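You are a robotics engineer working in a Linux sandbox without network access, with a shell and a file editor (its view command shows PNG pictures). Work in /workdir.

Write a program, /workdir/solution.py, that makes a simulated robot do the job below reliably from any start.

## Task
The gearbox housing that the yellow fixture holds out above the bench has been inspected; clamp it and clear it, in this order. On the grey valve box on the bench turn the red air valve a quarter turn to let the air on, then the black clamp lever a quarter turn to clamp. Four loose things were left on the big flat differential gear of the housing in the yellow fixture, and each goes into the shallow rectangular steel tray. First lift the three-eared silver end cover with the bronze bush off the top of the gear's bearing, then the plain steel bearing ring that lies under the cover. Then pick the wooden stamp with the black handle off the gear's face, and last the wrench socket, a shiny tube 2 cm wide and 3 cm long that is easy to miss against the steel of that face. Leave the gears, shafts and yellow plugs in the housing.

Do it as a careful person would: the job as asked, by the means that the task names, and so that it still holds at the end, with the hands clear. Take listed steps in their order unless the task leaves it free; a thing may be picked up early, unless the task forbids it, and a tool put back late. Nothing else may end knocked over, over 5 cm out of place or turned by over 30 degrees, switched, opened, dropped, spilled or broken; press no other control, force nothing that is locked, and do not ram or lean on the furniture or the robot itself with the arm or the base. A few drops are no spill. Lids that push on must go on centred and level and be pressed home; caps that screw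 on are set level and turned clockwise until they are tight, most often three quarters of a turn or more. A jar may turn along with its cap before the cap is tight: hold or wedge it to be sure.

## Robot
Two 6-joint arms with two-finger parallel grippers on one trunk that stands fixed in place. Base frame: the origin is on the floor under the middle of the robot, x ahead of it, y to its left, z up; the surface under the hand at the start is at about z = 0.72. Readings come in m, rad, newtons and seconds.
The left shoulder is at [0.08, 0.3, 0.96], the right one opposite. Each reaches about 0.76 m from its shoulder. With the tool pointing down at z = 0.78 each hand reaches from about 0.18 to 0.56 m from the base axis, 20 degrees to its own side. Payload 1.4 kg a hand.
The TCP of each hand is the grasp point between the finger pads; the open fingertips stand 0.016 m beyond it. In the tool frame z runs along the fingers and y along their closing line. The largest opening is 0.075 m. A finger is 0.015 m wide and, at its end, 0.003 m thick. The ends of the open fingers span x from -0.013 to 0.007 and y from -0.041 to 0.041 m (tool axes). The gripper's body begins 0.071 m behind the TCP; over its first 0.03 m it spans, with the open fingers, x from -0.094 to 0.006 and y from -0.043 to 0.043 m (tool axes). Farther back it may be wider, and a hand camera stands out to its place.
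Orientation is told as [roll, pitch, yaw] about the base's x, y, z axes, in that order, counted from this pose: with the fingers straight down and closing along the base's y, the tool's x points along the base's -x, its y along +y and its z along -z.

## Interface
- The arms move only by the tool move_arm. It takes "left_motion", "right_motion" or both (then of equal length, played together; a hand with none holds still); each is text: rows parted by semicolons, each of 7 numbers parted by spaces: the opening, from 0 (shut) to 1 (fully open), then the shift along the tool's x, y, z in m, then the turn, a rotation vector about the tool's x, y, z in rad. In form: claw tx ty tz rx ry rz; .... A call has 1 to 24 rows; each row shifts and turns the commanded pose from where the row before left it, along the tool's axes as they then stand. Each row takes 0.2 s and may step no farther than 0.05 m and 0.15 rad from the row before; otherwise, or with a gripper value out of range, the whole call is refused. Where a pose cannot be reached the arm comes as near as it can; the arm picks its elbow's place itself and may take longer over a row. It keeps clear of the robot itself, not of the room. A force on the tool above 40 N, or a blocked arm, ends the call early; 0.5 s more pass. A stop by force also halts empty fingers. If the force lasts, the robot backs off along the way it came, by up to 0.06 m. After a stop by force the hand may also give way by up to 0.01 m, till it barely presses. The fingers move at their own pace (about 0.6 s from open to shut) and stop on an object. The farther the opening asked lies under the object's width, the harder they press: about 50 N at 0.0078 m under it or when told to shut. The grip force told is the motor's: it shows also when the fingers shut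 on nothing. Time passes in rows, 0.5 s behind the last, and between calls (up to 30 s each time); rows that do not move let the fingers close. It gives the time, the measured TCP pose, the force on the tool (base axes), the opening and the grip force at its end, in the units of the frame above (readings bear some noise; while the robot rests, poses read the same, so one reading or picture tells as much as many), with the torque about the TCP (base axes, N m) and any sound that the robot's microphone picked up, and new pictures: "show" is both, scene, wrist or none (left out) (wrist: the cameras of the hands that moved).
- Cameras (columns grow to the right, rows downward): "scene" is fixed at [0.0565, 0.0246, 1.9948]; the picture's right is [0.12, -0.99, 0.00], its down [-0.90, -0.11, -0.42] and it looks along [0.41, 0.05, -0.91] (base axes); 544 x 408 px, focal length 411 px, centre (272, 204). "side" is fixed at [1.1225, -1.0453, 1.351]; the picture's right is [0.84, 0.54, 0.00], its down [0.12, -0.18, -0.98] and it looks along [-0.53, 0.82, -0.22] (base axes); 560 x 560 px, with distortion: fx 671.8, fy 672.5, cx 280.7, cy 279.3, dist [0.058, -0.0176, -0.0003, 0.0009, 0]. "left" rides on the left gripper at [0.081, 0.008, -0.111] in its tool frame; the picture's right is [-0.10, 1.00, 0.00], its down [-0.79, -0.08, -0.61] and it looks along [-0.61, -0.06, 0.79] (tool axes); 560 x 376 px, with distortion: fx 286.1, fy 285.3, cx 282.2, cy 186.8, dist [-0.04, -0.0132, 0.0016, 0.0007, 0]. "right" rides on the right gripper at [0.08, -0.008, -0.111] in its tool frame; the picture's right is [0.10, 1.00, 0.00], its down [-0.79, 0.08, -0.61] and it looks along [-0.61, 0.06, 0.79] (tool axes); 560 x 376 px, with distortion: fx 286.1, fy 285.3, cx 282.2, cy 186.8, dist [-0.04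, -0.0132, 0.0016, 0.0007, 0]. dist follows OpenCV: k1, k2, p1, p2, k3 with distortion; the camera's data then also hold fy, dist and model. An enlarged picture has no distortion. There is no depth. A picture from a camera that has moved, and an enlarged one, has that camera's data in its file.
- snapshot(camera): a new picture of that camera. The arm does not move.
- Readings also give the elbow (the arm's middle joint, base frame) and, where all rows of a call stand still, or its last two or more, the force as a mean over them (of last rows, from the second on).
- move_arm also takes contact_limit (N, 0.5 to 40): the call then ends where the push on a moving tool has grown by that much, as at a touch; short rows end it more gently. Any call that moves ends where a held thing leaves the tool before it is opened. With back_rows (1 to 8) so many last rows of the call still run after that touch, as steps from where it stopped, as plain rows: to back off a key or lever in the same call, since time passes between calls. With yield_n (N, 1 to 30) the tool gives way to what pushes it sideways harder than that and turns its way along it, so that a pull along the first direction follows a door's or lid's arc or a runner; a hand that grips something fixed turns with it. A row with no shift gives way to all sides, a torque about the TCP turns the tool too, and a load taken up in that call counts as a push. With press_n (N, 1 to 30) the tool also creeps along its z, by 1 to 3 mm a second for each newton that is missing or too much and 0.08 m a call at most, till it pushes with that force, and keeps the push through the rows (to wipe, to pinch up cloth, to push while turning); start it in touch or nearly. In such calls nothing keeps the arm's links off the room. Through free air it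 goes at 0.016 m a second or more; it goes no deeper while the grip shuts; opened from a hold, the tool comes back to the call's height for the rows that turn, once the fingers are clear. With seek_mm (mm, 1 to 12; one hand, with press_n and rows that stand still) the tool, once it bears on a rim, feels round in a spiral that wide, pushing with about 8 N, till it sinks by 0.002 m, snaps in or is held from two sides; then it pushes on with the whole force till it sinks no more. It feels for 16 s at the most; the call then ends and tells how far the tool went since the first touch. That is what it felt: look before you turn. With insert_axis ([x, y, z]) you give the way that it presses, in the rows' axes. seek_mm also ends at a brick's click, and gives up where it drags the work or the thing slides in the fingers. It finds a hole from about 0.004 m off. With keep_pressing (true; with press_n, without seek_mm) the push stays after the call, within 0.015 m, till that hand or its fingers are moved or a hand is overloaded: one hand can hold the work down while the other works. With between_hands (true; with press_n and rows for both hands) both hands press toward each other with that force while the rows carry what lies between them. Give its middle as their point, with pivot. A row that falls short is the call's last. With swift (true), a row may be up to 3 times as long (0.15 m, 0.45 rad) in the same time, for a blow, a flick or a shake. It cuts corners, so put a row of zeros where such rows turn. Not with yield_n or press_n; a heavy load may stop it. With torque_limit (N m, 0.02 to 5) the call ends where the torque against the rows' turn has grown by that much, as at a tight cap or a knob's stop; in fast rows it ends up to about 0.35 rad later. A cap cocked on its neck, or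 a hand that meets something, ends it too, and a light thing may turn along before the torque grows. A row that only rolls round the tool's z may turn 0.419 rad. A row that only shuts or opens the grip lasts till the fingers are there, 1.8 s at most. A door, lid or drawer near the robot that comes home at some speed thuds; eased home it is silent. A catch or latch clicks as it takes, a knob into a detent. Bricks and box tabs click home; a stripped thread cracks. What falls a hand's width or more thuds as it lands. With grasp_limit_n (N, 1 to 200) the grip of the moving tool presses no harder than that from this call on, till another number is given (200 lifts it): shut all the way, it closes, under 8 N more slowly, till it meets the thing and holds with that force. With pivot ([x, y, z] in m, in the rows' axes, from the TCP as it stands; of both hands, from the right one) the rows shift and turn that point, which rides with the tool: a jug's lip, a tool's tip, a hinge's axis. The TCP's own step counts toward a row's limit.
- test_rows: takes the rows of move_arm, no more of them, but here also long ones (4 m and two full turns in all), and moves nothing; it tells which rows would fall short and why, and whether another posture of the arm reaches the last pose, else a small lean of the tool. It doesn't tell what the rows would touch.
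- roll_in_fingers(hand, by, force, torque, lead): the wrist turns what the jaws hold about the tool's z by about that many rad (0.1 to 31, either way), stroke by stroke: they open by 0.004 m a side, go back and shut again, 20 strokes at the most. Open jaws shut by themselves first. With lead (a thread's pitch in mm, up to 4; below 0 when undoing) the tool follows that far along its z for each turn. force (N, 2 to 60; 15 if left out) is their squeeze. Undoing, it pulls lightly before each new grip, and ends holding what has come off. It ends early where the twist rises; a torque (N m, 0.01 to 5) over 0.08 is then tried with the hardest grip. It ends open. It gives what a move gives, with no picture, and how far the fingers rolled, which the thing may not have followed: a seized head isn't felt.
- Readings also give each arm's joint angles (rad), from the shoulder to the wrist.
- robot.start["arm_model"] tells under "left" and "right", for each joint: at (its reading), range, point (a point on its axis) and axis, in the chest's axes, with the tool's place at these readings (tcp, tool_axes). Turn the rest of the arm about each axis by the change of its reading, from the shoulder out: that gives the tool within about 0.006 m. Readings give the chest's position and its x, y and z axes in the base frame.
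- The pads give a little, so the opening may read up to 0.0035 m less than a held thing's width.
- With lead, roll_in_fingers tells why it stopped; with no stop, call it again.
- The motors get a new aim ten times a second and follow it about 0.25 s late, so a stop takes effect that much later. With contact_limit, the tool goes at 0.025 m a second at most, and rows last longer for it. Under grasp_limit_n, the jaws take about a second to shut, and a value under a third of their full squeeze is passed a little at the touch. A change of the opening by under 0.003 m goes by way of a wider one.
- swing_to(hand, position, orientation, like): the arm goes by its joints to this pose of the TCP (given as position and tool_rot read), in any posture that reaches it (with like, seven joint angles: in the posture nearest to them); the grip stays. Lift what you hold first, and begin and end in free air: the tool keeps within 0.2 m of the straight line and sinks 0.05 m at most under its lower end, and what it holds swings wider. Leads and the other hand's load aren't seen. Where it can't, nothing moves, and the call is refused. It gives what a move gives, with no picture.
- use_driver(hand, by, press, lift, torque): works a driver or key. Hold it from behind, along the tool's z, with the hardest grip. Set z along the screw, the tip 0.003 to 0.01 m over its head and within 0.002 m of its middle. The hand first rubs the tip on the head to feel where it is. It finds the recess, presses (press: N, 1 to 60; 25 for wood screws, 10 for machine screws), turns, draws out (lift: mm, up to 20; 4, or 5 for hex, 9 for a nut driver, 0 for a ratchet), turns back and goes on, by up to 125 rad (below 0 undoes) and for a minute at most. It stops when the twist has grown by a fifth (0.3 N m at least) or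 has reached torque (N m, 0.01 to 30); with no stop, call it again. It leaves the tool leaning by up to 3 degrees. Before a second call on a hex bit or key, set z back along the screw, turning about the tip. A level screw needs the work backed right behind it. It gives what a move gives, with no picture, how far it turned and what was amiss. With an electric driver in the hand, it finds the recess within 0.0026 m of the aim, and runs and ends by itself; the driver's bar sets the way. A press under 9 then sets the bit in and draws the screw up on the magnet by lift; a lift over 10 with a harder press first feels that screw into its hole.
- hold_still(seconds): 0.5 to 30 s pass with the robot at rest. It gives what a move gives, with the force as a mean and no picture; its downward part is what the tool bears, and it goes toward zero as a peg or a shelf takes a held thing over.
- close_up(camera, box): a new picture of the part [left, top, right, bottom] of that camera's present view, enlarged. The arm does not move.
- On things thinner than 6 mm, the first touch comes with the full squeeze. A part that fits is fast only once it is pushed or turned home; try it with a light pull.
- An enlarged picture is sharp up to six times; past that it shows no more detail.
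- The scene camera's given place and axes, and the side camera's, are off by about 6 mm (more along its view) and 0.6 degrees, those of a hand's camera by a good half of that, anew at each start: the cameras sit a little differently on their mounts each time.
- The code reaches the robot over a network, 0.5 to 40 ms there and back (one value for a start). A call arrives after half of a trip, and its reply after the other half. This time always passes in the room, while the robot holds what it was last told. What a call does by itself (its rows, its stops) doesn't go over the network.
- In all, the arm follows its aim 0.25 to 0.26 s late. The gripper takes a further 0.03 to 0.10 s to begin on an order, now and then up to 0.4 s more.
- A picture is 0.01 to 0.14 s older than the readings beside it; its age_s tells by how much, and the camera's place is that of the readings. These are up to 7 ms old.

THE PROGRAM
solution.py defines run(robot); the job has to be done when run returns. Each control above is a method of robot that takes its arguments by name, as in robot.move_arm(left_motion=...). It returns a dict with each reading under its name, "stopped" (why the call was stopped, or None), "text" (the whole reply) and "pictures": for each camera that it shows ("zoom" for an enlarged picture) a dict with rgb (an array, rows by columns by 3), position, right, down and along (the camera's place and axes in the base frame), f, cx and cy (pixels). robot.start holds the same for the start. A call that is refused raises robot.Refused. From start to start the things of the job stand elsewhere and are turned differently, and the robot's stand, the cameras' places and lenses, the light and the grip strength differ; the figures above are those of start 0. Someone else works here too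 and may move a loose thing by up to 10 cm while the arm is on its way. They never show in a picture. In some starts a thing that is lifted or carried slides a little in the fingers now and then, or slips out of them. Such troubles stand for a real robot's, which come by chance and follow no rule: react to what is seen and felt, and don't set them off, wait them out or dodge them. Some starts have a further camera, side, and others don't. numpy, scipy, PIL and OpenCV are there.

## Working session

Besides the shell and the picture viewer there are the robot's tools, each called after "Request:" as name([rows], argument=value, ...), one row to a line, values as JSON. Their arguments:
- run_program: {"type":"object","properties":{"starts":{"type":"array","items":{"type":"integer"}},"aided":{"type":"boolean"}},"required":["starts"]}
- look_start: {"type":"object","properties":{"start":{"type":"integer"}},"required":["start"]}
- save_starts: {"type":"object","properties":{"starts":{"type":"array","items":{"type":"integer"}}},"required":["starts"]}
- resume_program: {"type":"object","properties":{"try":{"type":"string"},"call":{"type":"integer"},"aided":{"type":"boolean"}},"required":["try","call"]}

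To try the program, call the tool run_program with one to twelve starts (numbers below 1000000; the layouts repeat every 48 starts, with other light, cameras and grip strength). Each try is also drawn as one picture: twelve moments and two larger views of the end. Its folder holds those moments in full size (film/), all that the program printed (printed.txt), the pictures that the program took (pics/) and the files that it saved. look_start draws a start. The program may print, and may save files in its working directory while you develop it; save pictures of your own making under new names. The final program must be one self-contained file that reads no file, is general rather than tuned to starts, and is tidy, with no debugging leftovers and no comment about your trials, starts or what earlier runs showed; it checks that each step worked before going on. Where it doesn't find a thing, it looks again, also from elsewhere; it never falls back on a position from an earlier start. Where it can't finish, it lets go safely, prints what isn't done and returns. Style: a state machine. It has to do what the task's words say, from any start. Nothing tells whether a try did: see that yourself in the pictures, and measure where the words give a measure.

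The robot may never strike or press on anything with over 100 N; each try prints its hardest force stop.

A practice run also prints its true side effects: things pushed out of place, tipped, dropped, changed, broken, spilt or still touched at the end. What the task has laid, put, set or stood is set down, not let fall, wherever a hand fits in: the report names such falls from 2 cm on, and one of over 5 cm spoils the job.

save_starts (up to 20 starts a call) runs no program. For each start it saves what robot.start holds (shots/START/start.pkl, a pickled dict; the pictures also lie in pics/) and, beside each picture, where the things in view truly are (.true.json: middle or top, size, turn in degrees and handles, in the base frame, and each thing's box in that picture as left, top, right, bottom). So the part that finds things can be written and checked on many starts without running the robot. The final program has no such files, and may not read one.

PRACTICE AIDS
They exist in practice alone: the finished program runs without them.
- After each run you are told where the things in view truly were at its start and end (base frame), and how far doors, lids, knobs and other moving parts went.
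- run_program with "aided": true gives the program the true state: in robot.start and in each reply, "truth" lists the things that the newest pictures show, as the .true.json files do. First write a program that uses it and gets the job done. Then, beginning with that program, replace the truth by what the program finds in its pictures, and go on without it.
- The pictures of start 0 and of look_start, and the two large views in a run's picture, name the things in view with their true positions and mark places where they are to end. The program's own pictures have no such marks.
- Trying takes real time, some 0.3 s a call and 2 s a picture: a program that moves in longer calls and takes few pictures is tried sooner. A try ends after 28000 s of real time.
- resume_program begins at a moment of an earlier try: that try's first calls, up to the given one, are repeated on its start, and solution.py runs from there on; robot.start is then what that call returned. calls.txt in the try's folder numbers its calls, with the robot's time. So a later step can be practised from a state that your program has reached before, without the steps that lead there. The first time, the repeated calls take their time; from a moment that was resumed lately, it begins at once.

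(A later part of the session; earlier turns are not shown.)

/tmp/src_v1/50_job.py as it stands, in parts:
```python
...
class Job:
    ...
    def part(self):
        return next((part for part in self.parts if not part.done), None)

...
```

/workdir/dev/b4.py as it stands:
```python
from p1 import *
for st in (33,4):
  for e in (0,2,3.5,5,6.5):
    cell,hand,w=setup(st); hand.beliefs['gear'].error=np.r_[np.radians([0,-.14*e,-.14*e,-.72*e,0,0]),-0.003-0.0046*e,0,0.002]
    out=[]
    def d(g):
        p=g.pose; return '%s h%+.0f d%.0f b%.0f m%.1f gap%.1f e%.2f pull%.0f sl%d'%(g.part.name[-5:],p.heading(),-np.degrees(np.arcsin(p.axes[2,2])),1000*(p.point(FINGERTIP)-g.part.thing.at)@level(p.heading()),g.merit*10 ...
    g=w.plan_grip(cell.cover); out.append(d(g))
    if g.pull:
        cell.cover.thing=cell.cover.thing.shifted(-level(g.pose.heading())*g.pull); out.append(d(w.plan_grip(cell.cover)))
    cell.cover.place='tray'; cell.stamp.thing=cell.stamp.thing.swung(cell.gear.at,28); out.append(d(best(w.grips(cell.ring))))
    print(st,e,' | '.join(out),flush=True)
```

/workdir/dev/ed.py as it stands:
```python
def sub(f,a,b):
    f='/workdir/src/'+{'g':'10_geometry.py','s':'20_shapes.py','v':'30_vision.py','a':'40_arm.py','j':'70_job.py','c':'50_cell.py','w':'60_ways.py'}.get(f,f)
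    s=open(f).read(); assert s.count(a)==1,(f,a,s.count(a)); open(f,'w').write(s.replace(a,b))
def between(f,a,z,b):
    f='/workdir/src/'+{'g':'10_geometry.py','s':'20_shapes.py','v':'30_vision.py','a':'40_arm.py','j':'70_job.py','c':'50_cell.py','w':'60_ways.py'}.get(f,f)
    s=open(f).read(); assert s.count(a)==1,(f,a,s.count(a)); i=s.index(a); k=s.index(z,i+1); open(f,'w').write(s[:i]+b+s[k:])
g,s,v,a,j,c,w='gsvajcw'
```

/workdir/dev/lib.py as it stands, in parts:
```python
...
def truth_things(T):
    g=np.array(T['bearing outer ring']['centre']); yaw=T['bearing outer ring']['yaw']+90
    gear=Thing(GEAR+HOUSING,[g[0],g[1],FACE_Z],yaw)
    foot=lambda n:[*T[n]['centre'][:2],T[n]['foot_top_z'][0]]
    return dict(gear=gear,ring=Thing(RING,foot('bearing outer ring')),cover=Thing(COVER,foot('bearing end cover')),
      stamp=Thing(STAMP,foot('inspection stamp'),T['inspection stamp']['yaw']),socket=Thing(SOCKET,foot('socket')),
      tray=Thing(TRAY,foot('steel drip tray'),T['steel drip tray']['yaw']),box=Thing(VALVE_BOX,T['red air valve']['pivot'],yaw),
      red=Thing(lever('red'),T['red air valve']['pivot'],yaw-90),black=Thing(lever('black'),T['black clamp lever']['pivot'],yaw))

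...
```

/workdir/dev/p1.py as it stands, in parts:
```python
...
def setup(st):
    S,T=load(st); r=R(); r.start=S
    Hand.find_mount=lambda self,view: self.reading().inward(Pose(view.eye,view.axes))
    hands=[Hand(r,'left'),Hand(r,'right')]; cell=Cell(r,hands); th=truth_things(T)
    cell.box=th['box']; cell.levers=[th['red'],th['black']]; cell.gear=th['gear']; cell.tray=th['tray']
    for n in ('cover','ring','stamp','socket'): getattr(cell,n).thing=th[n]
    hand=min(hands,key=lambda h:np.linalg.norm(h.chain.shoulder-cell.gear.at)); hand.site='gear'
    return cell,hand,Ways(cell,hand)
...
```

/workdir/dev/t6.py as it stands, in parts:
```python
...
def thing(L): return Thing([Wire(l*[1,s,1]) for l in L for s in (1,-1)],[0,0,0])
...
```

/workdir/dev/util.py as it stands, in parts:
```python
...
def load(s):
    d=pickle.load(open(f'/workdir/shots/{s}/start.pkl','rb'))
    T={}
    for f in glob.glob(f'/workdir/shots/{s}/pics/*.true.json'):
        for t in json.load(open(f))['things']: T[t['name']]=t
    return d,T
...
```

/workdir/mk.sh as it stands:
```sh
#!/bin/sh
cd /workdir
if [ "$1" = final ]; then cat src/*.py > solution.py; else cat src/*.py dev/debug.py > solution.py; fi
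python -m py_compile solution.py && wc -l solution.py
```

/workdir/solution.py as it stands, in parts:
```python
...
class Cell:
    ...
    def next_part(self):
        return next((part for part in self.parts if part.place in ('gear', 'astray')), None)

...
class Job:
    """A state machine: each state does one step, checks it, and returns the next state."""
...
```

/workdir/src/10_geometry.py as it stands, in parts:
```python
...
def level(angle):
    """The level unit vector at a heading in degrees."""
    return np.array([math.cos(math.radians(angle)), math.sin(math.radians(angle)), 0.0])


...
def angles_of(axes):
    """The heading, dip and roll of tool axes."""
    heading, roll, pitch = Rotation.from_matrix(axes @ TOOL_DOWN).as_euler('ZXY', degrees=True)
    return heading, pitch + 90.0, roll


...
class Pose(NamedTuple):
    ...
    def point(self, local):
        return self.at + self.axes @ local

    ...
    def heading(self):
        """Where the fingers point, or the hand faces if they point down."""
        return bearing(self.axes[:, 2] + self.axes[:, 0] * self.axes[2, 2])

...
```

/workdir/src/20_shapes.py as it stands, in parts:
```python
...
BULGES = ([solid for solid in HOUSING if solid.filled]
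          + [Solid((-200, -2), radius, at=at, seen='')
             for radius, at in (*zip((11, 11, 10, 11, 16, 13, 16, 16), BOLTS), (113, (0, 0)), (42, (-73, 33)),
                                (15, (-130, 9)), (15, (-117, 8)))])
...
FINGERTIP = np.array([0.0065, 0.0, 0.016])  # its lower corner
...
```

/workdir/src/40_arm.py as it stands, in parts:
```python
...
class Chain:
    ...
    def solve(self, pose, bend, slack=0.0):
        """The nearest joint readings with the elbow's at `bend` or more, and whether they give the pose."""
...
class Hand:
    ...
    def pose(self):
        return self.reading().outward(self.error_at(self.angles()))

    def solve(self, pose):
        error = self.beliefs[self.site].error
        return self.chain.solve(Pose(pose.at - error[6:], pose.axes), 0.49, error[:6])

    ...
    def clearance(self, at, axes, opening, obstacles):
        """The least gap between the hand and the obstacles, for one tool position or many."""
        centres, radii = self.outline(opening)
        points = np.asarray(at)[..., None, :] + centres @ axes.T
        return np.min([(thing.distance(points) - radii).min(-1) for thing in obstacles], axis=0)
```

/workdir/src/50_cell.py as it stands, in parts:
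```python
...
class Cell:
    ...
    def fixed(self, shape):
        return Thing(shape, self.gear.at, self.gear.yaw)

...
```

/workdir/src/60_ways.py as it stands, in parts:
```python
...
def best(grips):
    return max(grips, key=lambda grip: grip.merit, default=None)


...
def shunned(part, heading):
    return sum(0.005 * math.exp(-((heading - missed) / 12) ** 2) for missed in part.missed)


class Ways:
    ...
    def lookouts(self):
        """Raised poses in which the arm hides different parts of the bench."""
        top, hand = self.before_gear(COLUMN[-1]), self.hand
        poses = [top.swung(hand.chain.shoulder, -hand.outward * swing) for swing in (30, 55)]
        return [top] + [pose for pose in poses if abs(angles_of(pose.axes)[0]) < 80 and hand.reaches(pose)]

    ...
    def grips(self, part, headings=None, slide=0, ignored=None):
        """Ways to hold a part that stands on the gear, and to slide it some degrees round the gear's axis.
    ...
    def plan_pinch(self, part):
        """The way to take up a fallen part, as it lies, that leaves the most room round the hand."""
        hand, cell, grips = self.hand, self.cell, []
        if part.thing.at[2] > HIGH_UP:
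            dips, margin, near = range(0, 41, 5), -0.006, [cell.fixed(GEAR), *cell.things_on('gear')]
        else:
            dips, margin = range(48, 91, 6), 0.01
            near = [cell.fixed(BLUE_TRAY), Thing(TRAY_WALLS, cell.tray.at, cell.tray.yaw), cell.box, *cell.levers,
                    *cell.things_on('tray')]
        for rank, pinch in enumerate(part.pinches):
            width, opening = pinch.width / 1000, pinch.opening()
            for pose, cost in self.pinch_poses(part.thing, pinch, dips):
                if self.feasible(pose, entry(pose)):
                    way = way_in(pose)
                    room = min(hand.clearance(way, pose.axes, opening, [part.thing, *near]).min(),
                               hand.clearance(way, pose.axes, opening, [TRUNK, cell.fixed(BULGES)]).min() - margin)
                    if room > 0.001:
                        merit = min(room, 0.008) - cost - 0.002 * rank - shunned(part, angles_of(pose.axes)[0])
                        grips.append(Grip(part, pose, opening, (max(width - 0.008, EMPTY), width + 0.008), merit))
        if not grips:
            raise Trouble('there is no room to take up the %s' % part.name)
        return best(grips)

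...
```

```bash
cd /workdir; cat dev/debug.py; ls runs | tail -30; grep -h "cover" runs/06[34]_start*/log.txt | head -20; cd dev; export PYTHONPATH=.:$PYTHONPATH; python - <<'E'
from lib import *
for st in (33,4,22,2):
    S,T=load(st); print(st,T['bearing end cover'],T['bearing outer ring']['yaw'])
E
```

```text
# ================================================================ development logging
import time as _time, traceback as _tb
np.set_printoptions(suppress=True, linewidth=220, precision=1)
_S = {'n': 0, 'truth': {}, 't0': _time.time(), 'job': None, 'sim': 0}
_NAMES = {id(COVER): 'bearing end cover', id(RING): 'bearing outer ring', id(STAMP): 'inspection stamp', id(SOCKET): 'socket', id(TRAY): 'steel drip tray'}

def _log(*a):
    with open('log.txt', 'a') as f: print('[%5.1f]' % _S['sim'], *a, file=f)
    if a[0] in ('  SOUND',) or a[0].startswith('END'): print('[%5.1f]' % _S['sim'], *[str(x)[:150] for x in a])

def _save(view, things, tag, others=()):
    _S['n'] += 1
    s = 2 if view.size[0] == 560 else 1.5
    im = cv2.resize(view.rgb, None, fx=s, fy=s, interpolation=cv2.INTER_CUBIC)
    for u, v in np.rint((view.pixels(Sketch(view, things, others, 0, 3000).pairs[:, 0]) + .5) * s - .5).astype(int):
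        im[v, max(u - 1, 0):u + 1] = (255, 0, 0)
    if view.size[0] == 560: im = im[::-1, ::-1].copy()
    cv2.putText(im, '%d %s' % (_S['n'], tag), (6, im.shape[0] - 8), 0, 0.7, (255, 255, 0), 2)
    cv2.imwrite('d%03d.jpg' % _S['n'], im[..., ::-1])
    return _S['n']

_fit = Fit.__init__
def _f(self, *a, **k):
    _fit(self, *a, **k); _S['fit'] = self
_lk = likeliest
def likeliest(finds):
    out = _lk(list(finds)); _S['fit'] = out[1]; return out
Fit.__init__ = _f

def dip_of(a): return angles_of(a)[1] if abs(a[2, 1]) < 0.8 else -np.degrees(np.arcsin(a[2, 2]))
def _tilt(t): return np.degrees(np.arccos(np.clip(t.axes[2, 2], -1, 1)))
_seek = seek
def seek(view, things, *a, **k):
    out, fit = _seek(view, things, *a, **k)
    if _S.get('quiet'): return out, fit
    name = _NAMES.get(id(things[0].shape), 'other%d' % len(things[0].shape))
    n = [_save(v, out, name) for v in [view] if (v.size[0] == 560 and name != 'steel drip tray') or v.f > 600]
    _log('  seek', name, n, 'at', out[0].at * 1000, 'yaw %.0f' % out[0].yaw, 'moved', (out[0].at - things[0].at) * 1000, 'e %.2f t %.2f' % (fit.edges, fit.tint))
    return out, fit
_rec = recognise
def recognise(view, part, spot, reach, others):
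    _S['quiet'] = 1; t, e = _rec(view, part, spot, reach, others); _S['quiet'] = 0
    if t is None: return t, e
    _log('  recognise', _NAMES[id(part.shape)], _save(view, [t], 'recognise %.2f' % e), 'spot', spot * 1000, 'foot', t.footprint()[0] * 1000, 'tilt %.0f e %.2f' % (_tilt(t), e))
    return t, e
_lr = Cell.leaning_ring
def _lrr(self, view):
    _S['quiet'] = 1; t, e = _lr(self, view); _S['quiet'] = 0
    _log('  leaning', _save(view, [t], 'leaning %.2f' % e), t.at * 1000, 'e %.2f' % e); return t, e
Cell.leaning_ring = _lrr
_chg = Cell.changes
def _c(self, part):
    out = list(_chg(self, part)); _S['n'] += 1; im = self.scene.rgb.copy(); im[np.isnan(self.bare_detail() - self.backdrop)] //= 2; im = cv2.resize(im, None, fx=1.5, fy=1.5)
    for k, p in enumerate(out): cv2.putText(im, str(k), tuple(int(x) for x in self.scene.pixels(p) * 1.5), 0, 0.5, (255, 0, 0), 1)
    cv2.imwrite('d%03d.jpg' % _S['n'], im[..., ::-1]); _log('  changes', _S['n'], len(out)); return out
Cell.changes = _c

import pickle as _pk
_look = Hand.look
def _l(self):
    v = _look(self); _S['look'] = v; return v
Hand.look = _l
_odd = odd_spot
def odd_spot(*a):
    out = _odd(*a); _log('  odd_spot', out[0] * 1000, '%.2f' % out[1]); return out
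_reg = Hand.register
def _err(h):
    p, r = h.pose(), h.reading()
    return (p.at - r.at) * 1000, np.degrees(rotvec(r.axes.T @ p.axes))
def _r(self, things, *a, **k):
    prior = copy.deepcopy(self.beliefs[self.site]); view = None
    try:
        view = _reg(self, things, *a, **k)
    finally:
        f = _S['fit']; v = f.sketch.view; v = v.placed(f.undone(Pose(v.eye, v.axes)))
        n = _save(v, things, 'reg %s %.2f' % (self.site, f.edges))
        now = _err(self); post = self.beliefs[self.site]; self.beliefs[self.site] = prior; old = _err(self); self.beliefs[self.site] = post
        _log('  register', self.site, n, 'e %.2f' % f.edges, 'off', now[0], now[1], 'change', now[0] - old[0], now[1] - old[1], 'q', np.degrees(post.error[:6]), post.error[6:] * 1000)
        names = {id(globals()[k]): k for k in ('COVER', 'RING', 'STAMP', 'SOCKET', 'TRAY', 'VALVE_BOX')}
        _pk.dump(dict(n=n, site=self.site, side=self.side, jpg=cv2.imencode('.png', v.rgb)[1], f=v.f, centre=v.centre, eye=v.eye, axes=v.axes, mount=tuple(self.mount), laden=bool(self.laden),
                      reply={k: x for k, x in self.reply.items() if k.startswith(self.side)}, e=f.edges, truth=_S.get('raw'),
                      things=[(names.get(id(t.shape), 'gear' if len(t.shape) > 9 else t.shape[0].tint), t.at, t.yaw) for t in things]), open('look%03d.pkl' % n, 'wb'))
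    return view
Hand.register = _r

_follow = Hand.follow
def _s(self, goals, pace, *a, **k):
    _follow(self, goals, pace, *a, **k)
    _log('  move', goals[-1].at * 1000, 'dip %.0f' % dip_of(goals[-1].axes), 'miss', (goals[-1].at - self.pose().at) * 1000, 'lag', (self.command.at - self.reading().at) * 1000, 'w %.1f' % (self.width() * 1000), 'elbow', self.reply[self.side + '_joint angles'][3])
Hand.follow = _s

_aim = Hand.aim
def _a(self, point):
    t, b = _S['sim'], point - self.pose().at; _aim(self, point)
    _log('  aim', point * 1000, 'from', b * 1000, 'to', (point - self.pose().at) * 1000, 'dip %.1f' % dip_of(self.pose().axes), 'F', self.force())
Hand.aim = _a
Hand.force = lambda self: np.array(self.reply[self.side + '_contact_force'])

_send = Hand.send
def _se(self, rows, **k):
    try: return _send(self, rows, **k)
    finally:
        _S['sim'] = self.reply['time_s']; _S.setdefault('trace', []).append(0)
        if 'heard:' in self.reply['text']: _log('  heard', re.search('heard:.*', self.reply['text'])[0])
        if self.reply['stopped']: _log('  STOP', self.reply['stopped'])
        if 'out of reach' in self.reply['text']: _log('  STOP', re.search('out of reach.*', self.reply['text'])[0][40:])
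        _r = self.reading()
        with open('moves.txt', 'a') as f: print('[%5.1f]' % _S['sim'], self.side, len(rows), 'cmd', self.command.at * 1000, 'read-cmd', (_r.at - self.command.at) * 1000, np.degrees(rotvec(_r.axes @ self.command.axes.T)), 'F', self.force(), 'T', self.reply[self.side + '_torque'], 'w %.1f' % (self.width() * 1000), np.round(self.reply[self.side + '_joint angles'], 2).tolist(), repr([l for l in self.reply['text'].split('\n') if not l.startswith(('left_', 'right_', 'chest', 'time_s', 'left joints', 'right joints'))]), file=f)
        if not np.any(rows): _log('  jaws', self.claw, self.width(), 'F', self.force())
Hand.send = _se

class _Robot:
    def __init__(self, r): self._r = r
    def __getattr__(self, k):
        f = getattr(self._r, k)
        if k not in ('snapshot', 'close_up'): return f
        def g(**kw):
            out = f(**kw)
            _S['raw'] = out.get('truth')
            for t in out.get('truth') or []:
                if t['name'] in list(_NAMES.values()) + ['red air valve', 'black clamp lever']:
                    c = np.array(t['centre']); old = _S['truth'].get(t['name'])
                    if old is None or np.linalg.norm(c - old) > 0.0015:
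                        _log('    TRUTH', t['name'], c * 1000, t.get('yaw'), 'tilt', t.get('tilt'), t.get('foot_top_z')); _S['truth'][t['name']] = c
            return out
        return g

def _grip(self, out):
    p = out.pose; cl = lambda th: 1000 * self.hand.clearance(p.at, p.axes, out.opening, th)
    _log('  plan_grip', out.part.name, 'slide', out.slide or round(out.pull, 4), p.at * 1000, 'heading %.0f dip %.0f merit %.1f' % (bearing(p.axes[:, 2]), dip_of(p.axes), out.merit * 1000), 'room %.1f gap %.1f' % (cl([self.cell.fixed(GEAR)] + self.cell.things_on('gear', out.part)), cl([self.cell.fixed(BULGES)])), 'q', np.round(self.hand.solve(p)[0], 2).tolist())

def _wrap(cls, name):
    f = getattr(cls, name)
    def g(self, *a, **k):
        if name == 'close_in': _grip(self.ways, self.grip)
        if cls is Job: _log('STATE', name, getattr(self.cell.next_part(), 'name', ''), 'real %.0f' % (_time.time() - _S['t0']))
        try: out = f(self, *a, **k)
        except Trouble as e:
            _log('TROUBLE', e); raise
        if name == 'plan_place':
            p = out[0]; obs = [Thing(TRAY_WALLS, a[1].at, a[1].yaw), self.cell.box, TRUNK] + self.cell.things_on('tray')
            _log('  ' + name, p.at * 1000, np.array(angles_of(p.axes)), 'gap %.1f' % (1000 * self.hand.clearance(p.at, p.axes, a[0].opening, obs)), 'local', a[1].local(out[1].footprint()[0]) * 1000)
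        if name == 'plan_pinch':
            _log('  ' + name, out.pose.at * 1000, np.array(angles_of(out.pose.axes)), 'local', a[0].thing.local(out.pose.point(PAD)) * 1000, 'opening %.0f merit %.1f' % (out.opening * 1000, out.merit * 1000))
        if name == 'plan_grip': _grip(self, out)
        return out
    g.__name__ = name
    setattr(cls, name, g)
_STATES = 'survey look_again view_levers turn_lever leave_levers view_bench meet_tray view_gear choose_grip draw_nearer approach close_in slide_aside lift carry lay_down check_laid withdraw recover search view_astray pinch give_up'.split()
for _n in _STATES: _wrap(Job, _n)
for _n in ('plan_grip', 'plan_pinch', 'plan_place'): _wrap(Ways, _n)

_carry = Job.carry
def _cr(self):
    out = _carry(self)
    if self.grip.part is self.cell.socket and not _S.get('bare'):
        _S['bare'] = 1; _log('  BARE', '%.2f' % _odd(self.cell.close_up(self.cell.gear.at, 0.13), self.cell.gear, [])[1])
    return out
_cr.__name__ = 'carry'; Job.carry = _cr

_run = run
def run(robot):
    try: _run(_Robot(robot))
    except Trouble: pass
    except Exception: print(_tb.format_exc()[-500:]); _log(_tb.format_exc())
    _log('END real %.0f' % (_time.time() - _S['t0']))
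058_start5
058_start7
058_start9
059_start11
059_start13
059_start17
059_start22
059_start3043
059_start8
060_start19
060_start22
060_start3009
060_start3026
060_start4015
060_start4017
060_start52
060_start8
061_start4017
062_start0
062_start11
062_start13
062_start5
062_start7
062_start9
063_start0
063_start11
063_start13
063_start7
063_start9
064_start4
[  0.0] STATE survey end cover real 1
[  0.0]     TRUTH bearing end cover [ 630.  246. 1227.] -90.0 tilt 0 [1.217, 1.237]
[  0.0] STATE leave_levers end cover real 5
[  5.1] STATE view_bench end cover real 7
[ 12.7] STATE meet_tray end cover real 11
[ 19.8] STATE view_gear end cover real 16
[ 26.1]   seek bearing end cover [6] at [ 645.2  252.1 1217. ] yaw 7 moved [ 3.1 -1.9  0. ] e 0.34 t 0.47
[ 26.1]   seek bearing end cover [7] at [ 645.3  251.9 1217. ] yaw 38 moved [ 3.2 -2.2  0. ] e 0.34 t 0.48
[ 26.1]   seek bearing end cover [8] at [ 645.2  252.  1217. ] yaw 60 moved [ 3.1 -2.1  0. ] e 0.45 t 0.48
[ 26.1]   seek bearing end cover [9] at [ 645.4  252.1 1217. ] yaw 87 moved [ 3.3 -2.   0. ] e 0.36 t 0.48
[ 31.0] STATE choose_grip end cover real 26
[ 31.0] STATE approach end cover real 27
[ 36.0]   seek bearing end cover [15] at [ 647.   252.6 1217. ] yaw 60 moved [1.8 0.6 0. ] e 0.36 t 0.68
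[ 39.0]   seek bearing end cover [17] at [ 644.   252.2 1217. ] yaw 60 moved [-1.3  0.2  0. ] e 0.32 t 0.55
[ 39.0]   plan_grip end cover slide 0 [ 639.3  252.5 1252.2] heading -5 dip 14 merit 22.8 room 25.2 gap 23.9 q [0.09, 0.47, 0.69, 0.62, 1.57, 0.04]
[ 39.0] STATE close_in end cover real 35
[ 45.8] STATE lift end cover real 40
[ 53.5] STATE carry end cover real 49
[ 53.5]     TRUTH bearing end cover [ 396.  267. 1250.] -90.0 tilt 2 [1.238, 1.261]
[ 53.5] STATE lay_down end cover real 51
33 {'name': 'bearing end cover', 'centre': [0.68, 0.246, 1.227], 'size': [0.084, 0.084, 0.02], 'yaw': -90.0, 'tilt': 0, 'foot_top_z': [1.217, 1.237]} -90.0
4 {'name': 'bearing end cover', 'centre': [0.68, 0.296, 1.227], 'size': [0.084, 0.084, 0.02], 'yaw': -90.0, 'tilt': 0, 'foot_top_z': [1.217, 1.237]} -90.0
22 {'name': 'bearing end cover', 'centre': [0.68, 0.246, 1.227], 'size': [0.084, 0.084, 0.02], 'yaw': -90.0, 'tilt': 0, 'foot_top_z': [1.217, 1.237]} -90.0
2 {'name': 'bearing end cover', 'centre': [0.68, 0.246, 1.227], 'size': [0.084, 0.084, 0.02], 'yaw': -90.0, 'tilt': 0, 'foot_top_z': [1.217, 1.237]} -90.0
```

```bash
cd /workdir/dev; export PYTHONPATH=.:$PYTHONPATH; sed -i "s/cover=Thing(COVER,foot('bearing end cover')),/cover=Thing(COVER,foot('bearing end cover'),yaw+60),/" lib.py; python b5.py | sed -n 1,45p; python b4.py
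```

```text
33 0 straight -4.873231677151284 pull 0.016244009559302462 ear [-37.  -3.  20.] cover [ 3. -3. 16.] ear bearing 4.635463426902643
   -30 90 [-3.6 -3.7 -2.9 -2.1 -1.2 -0.4  0.5] [np.float64(8.3), np.float64(18.1), np.float64(7.7)] True True [-0.03  0.25  1.51 -0.15  0.94 -1.6 ]
   -30 -90 [-3.9 -3.5 -3.7 -2.9 -2.  -1.1 -0.3] [np.float64(8.0), np.float64(31.7), np.float64(3.7)] True True [-0.18  0.5   1.16 -0.04  0.78  1.54]
   -20 90 [-4.  -3.2 -2.2 -1.3 -0.4  0.5  1.5] [np.float64(9.6), np.float64(15.4), np.float64(16.5)] True True [ 0.04  0.2   1.57 -0.17  1.18 -1.59]
   -20 -90 [-3.6 -3.7 -2.8 -1.9 -0.9  0.   1. ] [np.float64(8.9), np.float64(27.5), np.float64(3.7)] True True [-0.14  0.39  1.33 -0.1   1.    1.55]
   -10 90 [-3.4 -2.5 -1.5 -0.5  0.5  1.4  2.4] [np.float64(9.3), np.float64(9.0), np.float64(22.9)] True True [ 0.13  0.2   1.57 -0.17  1.44 -1.58]
   -10 -90 [-3.8 -2.8 -1.8 -0.8  0.2  1.2  2.2] [np.float64(9.3), np.float64(25.2), np.float64(11.4)] True True [-0.08  0.28  1.47 -0.14  1.23  1.56]
   0 90 [-2.7 -1.7 -0.7  0.3  1.3  2.3  3.3] [np.float64(9.2), np.float64(1.7), np.float64(29.1)] True True [ 0.2   0.23  1.53 -0.16  1.69 -1.57]
   0 -90 [-2.7 -1.7 -0.7  0.3  1.3  2.3  3.3] [np.float64(9.2), np.float64(21.2), np.float64(17.2)] True True [-0.01  0.23  1.54 -0.16  1.47  1.57]
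   10 90 [-2. -1.  0.  1.  2.  3.  4.] [np.float64(10.1), np.float64(-5.5), np.float64(33.5)] True True [ 0.27  0.3   1.45 -0.14  1.93 -1.56]
   10 -90 [-1.9 -0.9  0.1  1.1  2.1  3.1  4.1] [np.float64(10.1), np.float64(16.4), np.float64(19.8)] True True [ 0.07  0.21  1.57 -0.17  1.73  1.58]
   20 90 [-2.8 -1.8 -0.8  0.2  1.2  2.2  3.2] [np.float64(9.2), np.float64(-7.4), np.float64(36.7)] True True [ 0.33  0.38  1.34 -0.1   2.16 -1.55]
   20 -90 [-2.7 -1.7 -0.7  0.3  1.2  2.2  3.2] [np.float64(9.2), np.float64(10.8), np.float64(24.2)] True True [ 0.15  0.21  1.56 -0.16  1.98  1.59]
   30 90 [-3.9 -2.9 -1.9 -0.9  0.1  1.1  2. ] [np.float64(9.3), np.float64(-4.2), np.float64(38.4)] True True [ 0.37  0.5   1.17 -0.04  2.38 -1.53]
   30 -90 [-3.5 -2.5 -1.6 -0.6  0.4  1.3  2.3] [np.float64(9.3), np.float64(5.6), np.float64(30.1)] True True [ 0.23  0.24  1.52 -0.15  2.23  1.6 ]
33 3.5 straight -4.873231677151284 pull 0.016244009559302462 ear [-37.  -3.  20.] cover [ 3. -3. 16.] ear bearing 4.635463426902643
   -30 90 [-3.6 -3.7 -2.9 -2.1 -1.2 -0.4  0.5] [np.float64(8.3), np.float64(18.1), np.float64(7.7)] True True [-0.03  0.33  1.43 -0.08  0.94 -1.6 ]
   -30 -90 [-3.9 -3.5 -3.7 -2.9 -2.  -1.1 -0.3] [np.float64(8.0), np.float64(31.7), np.float64(3.7)] True True [-0.17  0.59  1.05  0.04  0.79  1.54]
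   -20 90 [-4.  -3.2 -2.2 -1.3 -0.4  0.5  1.5] [np.float64(9.6), np.float64(15.4), np.float64(16.5)] True True [ 0.04  0.27  1.5  -0.11  1.18 -1.59]
   -20 -90 [-3.6 -3.7 -2.8 -1.9 -0.9  0.   1. ] [np.float64(8.9), np.float64(27.5), np.float64(3.7)] True True [-0.13  0.47  1.24 -0.03  1.01  1.55]
   -10 90 [-3.4 -2.5 -1.5 -0.5  0.5  1.4  2.4] [np.float64(9.3), np.float64(9.0), np.float64(22.9)] True True [ 0.12  0.27  1.5  -0.11  1.43 -1.58]
   -10 -90 [-3.8 -2.8 -1.8 -0.8  0.2  1.2  2.2] [np.float64(9.3), np.float64(25.2), np.float64(11.4)] True True [-0.08  0.36  1.39 -0.08  1.23  1.56]
   0 90 [-2.7 -1.7 -0.7  0.3  1.3  2.3  3.3] [np.float64(9.2), np.float64(1.7), np.float64(29.1)] True True [ 0.2   0.3   1.46 -0.1   1.68 -1.57]
   0 -90 [-2.7 -1.7 -0.7  0.3  1.3  2.3  3.3] [np.float64(9.2), np.float64(21.2), np.float64(17.2)] True True [-0.01  0.3   1.46 -0.1   1.47  1.57]
   10 90 [-2. -1.  0.  1.  2.  3.  4.] [np.float64(10.1), np.float64(-5.5), np.float64(33.5)] True True [ 0.26  0.37  1.37 -0.08  1.92 -1.56]
   10 -90 [-1.9 -0.9  0.1  1.1  2.1  3.1  4.1] [np.float64(10.1), np.float64(16.4), np.float64(19.8)] True True [ 0.06  0.28  1.5  -0.11  1.72  1.58]
   20 90 [-2.8 -1.8 -0.8  0.2  1.2  2.2  3.2] [np.float64(9.2), np.float64(-7.4), np.float64(36.7)] True True [ 0.32  0.46  1.25 -0.03  2.15 -1.55]
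   20 -90 [-2.7 -1.7 -0.7  0.3  1.2  2.2  3.2] [np.float64(9.2), np.float64(10.8), np.float64(24.2)] True True [ 0.14  0.28  1.49 -0.1   1.98  1.59]
   30 90 [-3.9 -2.9 -1.9 -0.9  0.1  1.1  2. ] [np.float64(9.3), np.float64(-4.2), np.float64(38.4)] True True [ 0.36  0.58  1.06  0.04  2.37 -1.53]
   30 -90 [-3.5 -2.5 -1.6 -0.6  0.4  1.3  2.3] [np.float64(9.3), np.float64(5.6), np.float64(30.1)] True True [ 0.22  0.32  1.44 -0.08  2.23  1.6 ]
33 6.5 straight -4.873231677151284 pull 0.016244009559302462 ear [-37.  -3.  20.] cover [ 3. -3. 16.] ear bearing 4.635463426902643
   -30 90 [-3.6 -3.7 -2.9 -2.1 -1.2 -0.4  0.5] [np.float64(8.3), np.float64(18.1), np.float64(7.7)] True True [-0.03  0.39  1.36 -0.03  0.94 -1.6 ]
   -30 -90 [-3.9 -3.5 -3.7 -2.9 -2.  -1.1 -0.3] [np.float64(8.0), np.float64(31.7), np.float64(3.7)] True True [-0.17  0.67  0.94  0.13  0.79  1.54]
   -20 90 [-4.  -3.2 -2.2 -1.3 -0.4  0.5  1.5] [np.float64(9.6), np.float64(15.4), np.float64(16.5)] True True [ 0.04  0.34  1.44 -0.05  1.18 -1.59]
   -20 -90 [-3.6 -3.7 -2.8 -1.9 -0.9  0.   1. ] [np.float64(8.9), np.float64(27.5), np.float64(3.7)] True True [-0.13  0.54  1.15  0.04  1.01  1.55]
   -10 90 [-3.4 -2.5 -1.5 -0.5  0.5  1.4  2.4] [np.float64(9.3), np.float64(9.0), np.float64(22.9)] True True [ 0.12  0.33  1.44 -0.05  1.43 -1.58]
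   -10 -90 [-3.8 -2.8 -1.8 -0.8  0.2  1.2  2.2] [np.float64(9.3), np.float64(25.2), np.float64(11.4)] True True [-0.08  0.42  1.32 -0.02  1.23  1.56]
   0 90 [-2.7 -1.7 -0.7  0.3  1.3  2.3  3.3] [np.float64(9.2), np.float64(1.7), np.float64(29.1)] True True [ 0.19  0.37  1.4  -0.04  1.68 -1.57]
   0 -90 [-2.7 -1.7 -0.7  0.3  1.3  2.3  3.3] [np.float64(9.2), np.float64(21.2), np.float64(17.2)] True True [-0.01  0.37  1.4  -0.04  1.47  1.57]
   10 90 [-2. -1.  0.  1.  2.  3.  4.] [np.float64(10.1), np.float64(-5.5), np.float64(33.5)] True True [ 0.25  0.43  1.3  -0.01  1.91 -1.56]
   10 -90 [-1.9 -0.9  0.1  1.1  2.1  3.1  4.1] [np.float64(10.1), np.float64(16.4), np.float64(19.8)] True True [ 0.06  0.34  1.43 -0.05  1.72  1.58]
   20 90 [-2.8 -1.8 -0.8  0.2  1.2  2.2  3.2] [np.float64(9.2), np.float64(-7.4), np.float64(36.7)] True True [ 0.31  0.52  1.17  0.03  2.14 -1.55]
   20 -90 [-2.7 -1.7 -0.7  0.3  1.2  2.2  3.2] [np.float64(9.2), np.float64(10.8), np.float64(24.2)] True True [ 0.14  0.34  1.43 -0.05  1.97  1.59]
   30 90 [-3.9 -2.9 -1.9 -0.9  0.1  1.1  2. ] [np.float64(9.3), np.float64(-4.2), np.float64(38.4)] True True [ 0.35  0.65  0.96  0.12  2.36 -1.54]
   30 -90 [-3.5 -2.5 -1.6 -0.6  0.4  1.3  2.3] [np.float64(9.3), np.float64(5.6), np.float64(30.1)] True True [ 0.21  0.38  1.38 -0.03  2.22  1.6 ]
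33 0 cover h-3 d2 b-39 m9.2 gap9.1 e1.54 pull16 sl0 | cover h-11 d8 b11 m26.1 gap9.3 e0.65 pull0 sl0 |  ring h-14 d12 b8 m17.4 gap2.3 e0.67 pull0 sl0
33 2 cover h-3 d2 b-39 m9.2 gap9.1 e1.50 pull16 sl0 | cover h-17 d5 b11 m25.4 gap8.5 e0.71 pull0 sl0 |  ring h-14 d10 b4 m15.7 gap4.2 e0.76 pull0 sl0
33 3.5 cover h-3 d2 b-39 m9.2 gap9.1 e1.46 pull16 sl0 | cover h-17 d5 b11 m24.6 gap8.5 e0.62 pull0 sl0 |  ring h-14 d10 b4 m15.6 gap4.2 e0.67 pull0 sl0
33 5 cover h-3 d2 b-39 m9.2 gap9.1 e1.43 pull16 sl0 | cover h-17 d4 b11 m22.1 gap6.2 e0.60 pull0 sl0 |  ring h-14 d8 b4 m13.9 gap2.7 e0.72 pull0 sl0
33 6.5 cover h-3 d2 b-39 m9.2 gap9.1 e1.40 pull16 sl0 | cover h-17 d3 b8 m19.2 gap7.3 e0.60 pull0 sl0 |  ring h-14 d8 b4 m13.2 gap2.7 e0.63 pull0 sl0
4 0 cover h+7 d2 b-38 m9.5 gap9.8 e1.57 pull16 sl0 | cover h+5 d8 b11 m26.3 gap8.4 e0.68 pull0 sl0 |  ring h-15 d12 b4 m17.5 gap5.9 e0.69 pull0 sl0
4 2 cover h+7 d2 b-38 m9.5 gap9.8 e1.53 pull16 sl0 | cover h+11 d6 b11 m24.4 gap7.0 e0.67 pull0 sl0 |  ring h-15 d10 b4 m15.4 gap4.2 e0.72 pull0 sl0
4 3.5 cover h+7 d2 b-38 m9.5 gap9.8 e1.50 pull16 sl0 | cover h+8 d6 b11 m22.5 gap5.9 e0.60 pull0 sl0 |  ring h-15 d10 b4 m14.7 gap4.2 e0.62 pull0 sl0
4 5 cover h+7 d2 b-38 m9.5 gap9.8 e1.46 pull16 sl0 | cover h+8 d5 b11 m19.5 gap3.6 e0.58 pull0 sl0 |  ring h-15 d8 b4 m13.1 gap2.3 e0.68 pull0 sl0
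4 6.5 cover h+7 d2 b-38 m9.5 gap9.8 e1.43 pull16 sl0 | cover h-19 d2 b8 m15.6 gap3.8 e0.61 pull0 sl0 |  ring h-15 d8 b4 m11.2 gap2.3 e0.57 pull0 sl0
```

```bash
cd /workdir/dev; cat hook3.py; export PYTHONPATH=.:$PYTHONPATH; python - <<'E'
from ed import *
sub(w,"abs(angles_of(pose.axes)[0]) < 80","abs(pose.heading()) < 80")
sub(w,"shunned(part, angles_of(pose.axes)[0])","shunned(part, pose.heading())")
E
cat > b6.py <<'E'
from p1 import *
for st in (33,4,22,14,19,45):
  out=[]
  for e in (-4,-2,0,2,3.5,5,6.5):
    cell,hand,w=setup(st); hand.beliefs['gear'].error=np.r_[np.radians([0,-.14*e,-.14*e,-.72*e,0,0]),-0.003-0.0046*e,0,0.002]
    g=best(w.grips(cell.cover)); p=g.pose
    out.append('e%.1f b%.0f m%.1f gap%.1f el%.2f'%(e,1000*(p.point(FINGERTIP)-g.part.thing.at)@level(p.heading()),g.merit*1000,1000*hand.clearance(*p,g.opening,[cell.fixed(BULGES)]),hand.solve(p)[0][2]))
  print(st,' | '.join(out),flush=True)
E
python b6.py
```

```text
import random, os
_B = random.Random(os.urandom(4)).uniform(-0.009, -0.001)
_sv = Job.survey
def _s2(self):
    _sv(self); self.turned = 2; print('beyond', _B); return self.leave_levers
_s2.__name__ = 'survey'; Job.survey = _s2
_sh = Job.shut
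def _sh2(self, arrived):
    self.grip = self.grip._replace(widths=(0.015, 0.075)); _sh(self, True); print('width', self.hand.width())
Job.shut = _sh2
_pg = Ways.plan_grip
def _pg2(self, part):
    global HOLDS
    HOLDS = ((_B, 0.0),) if part is self.cell.ring else ((0.008, 0.006),)
    return best(self.grips(part))
Ways.plan_grip = _pg2
_rs = Job.resume
def _r2(self):
    return None if self.cell.next_part() is self.cell.stamp else _rs(self)
_r2.__name__ = 'resume'; Job.resume = _r2
Job.recover = lambda self: None
33 e-4.0 b11 m25.1 gap7.9 el0.62 | e-2.0 b11 m20.7 gap2.9 el0.69 | e0.0 b11 m18.2 gap2.9 el0.56 | e2.0 b8 m12.5 gap2.6 el0.52 | e3.5 b8 m4.2 gap-0.0 el0.49 | e5.0 b8 m-3.2 gap-3.2 el0.57 | e6.5 b8 m-12.4 gap-5.8 el0.53
4 e-4.0 b11 m25.0 gap8.0 el0.61 | e-2.0 b11 m20.0 gap2.8 el0.65 | e0.0 b11 m15.8 gap2.8 el0.51 | e2.0 b8 m9.9 gap2.0 el0.50 | e3.5 b8 m5.3 gap0.3 el0.49 | e5.0 b8 m0.6 gap-1.5 el0.51 | e6.5 b8 m-8.2 gap-4.6 el0.55
22 e-4.0 b11 m25.1 gap7.9 el0.62 | e-2.0 b11 m20.7 gap2.9 el0.69 | e0.0 b11 m18.2 gap2.9 el0.56 | e2.0 b8 m12.5 gap2.6 el0.52 | e3.5 b8 m4.2 gap-0.0 el0.49 | e5.0 b8 m-3.2 gap-3.2 el0.57 | e6.5 b8 m-12.4 gap-5.8 el0.53
14 e-4.0 b11 m25.1 gap7.9 el0.62 | e-2.0 b11 m20.7 gap2.9 el0.68 | e0.0 b11 m18.2 gap2.9 el0.56 | e2.0 b8 m12.5 gap2.6 el0.52 | e3.5 b8 m2.9 gap-1.2 el0.56 | e5.0 b8 m-3.2 gap-3.2 el0.57 | e6.5 b8 m-12.5 gap-5.8 el0.53
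19 e-4.0 b11 m27.4 gap17.6 el0.72 | e-2.0 b11 m27.0 gap12.4 el0.76 | e0.0 b11 m26.9 gap12.4 el0.67 | e2.0 b11 m25.5 gap6.9 el0.71 | e3.5 b11 m24.7 gap6.9 el0.62 | e5.0 b11 m20.2 gap6.9 el0.49 | e6.5 b8 m17.5 gap4.1 el0.61
45 e-4.0 b11 m24.9 gap8.0 el0.61 | e-2.0 b11 m20.0 gap2.8 el0.65 | e0.0 b11 m15.7 gap2.8 el0.50 | e2.0 b8 m9.8 gap2.0 el0.49 | e3.5 b8 m5.5 gap-0.4 el0.54 | e5.0 b8 m0.4 gap-1.5 el0.51 | e6.5 b8 m-8.4 gap-4.6 el0.55
```

```bash
cd /workdir; cat > dev/hook4.py <<'E'

_sv = Job.survey
def _s2(self):
    _sv(self); self.turned = 2; return self.leave_levers
_s2.__name__ = 'survey'; Job.survey = _s2
_rs = Job.resume
def _r2(self):
    return None if self.cell.next_part() is self.cell.stamp else _rs(self)
_r2.__name__ = 'resume'; Job.resume = _r2
E
./mk.sh; cat dev/hook4.py >> solution.py
```

```text
1924 solution.py
```

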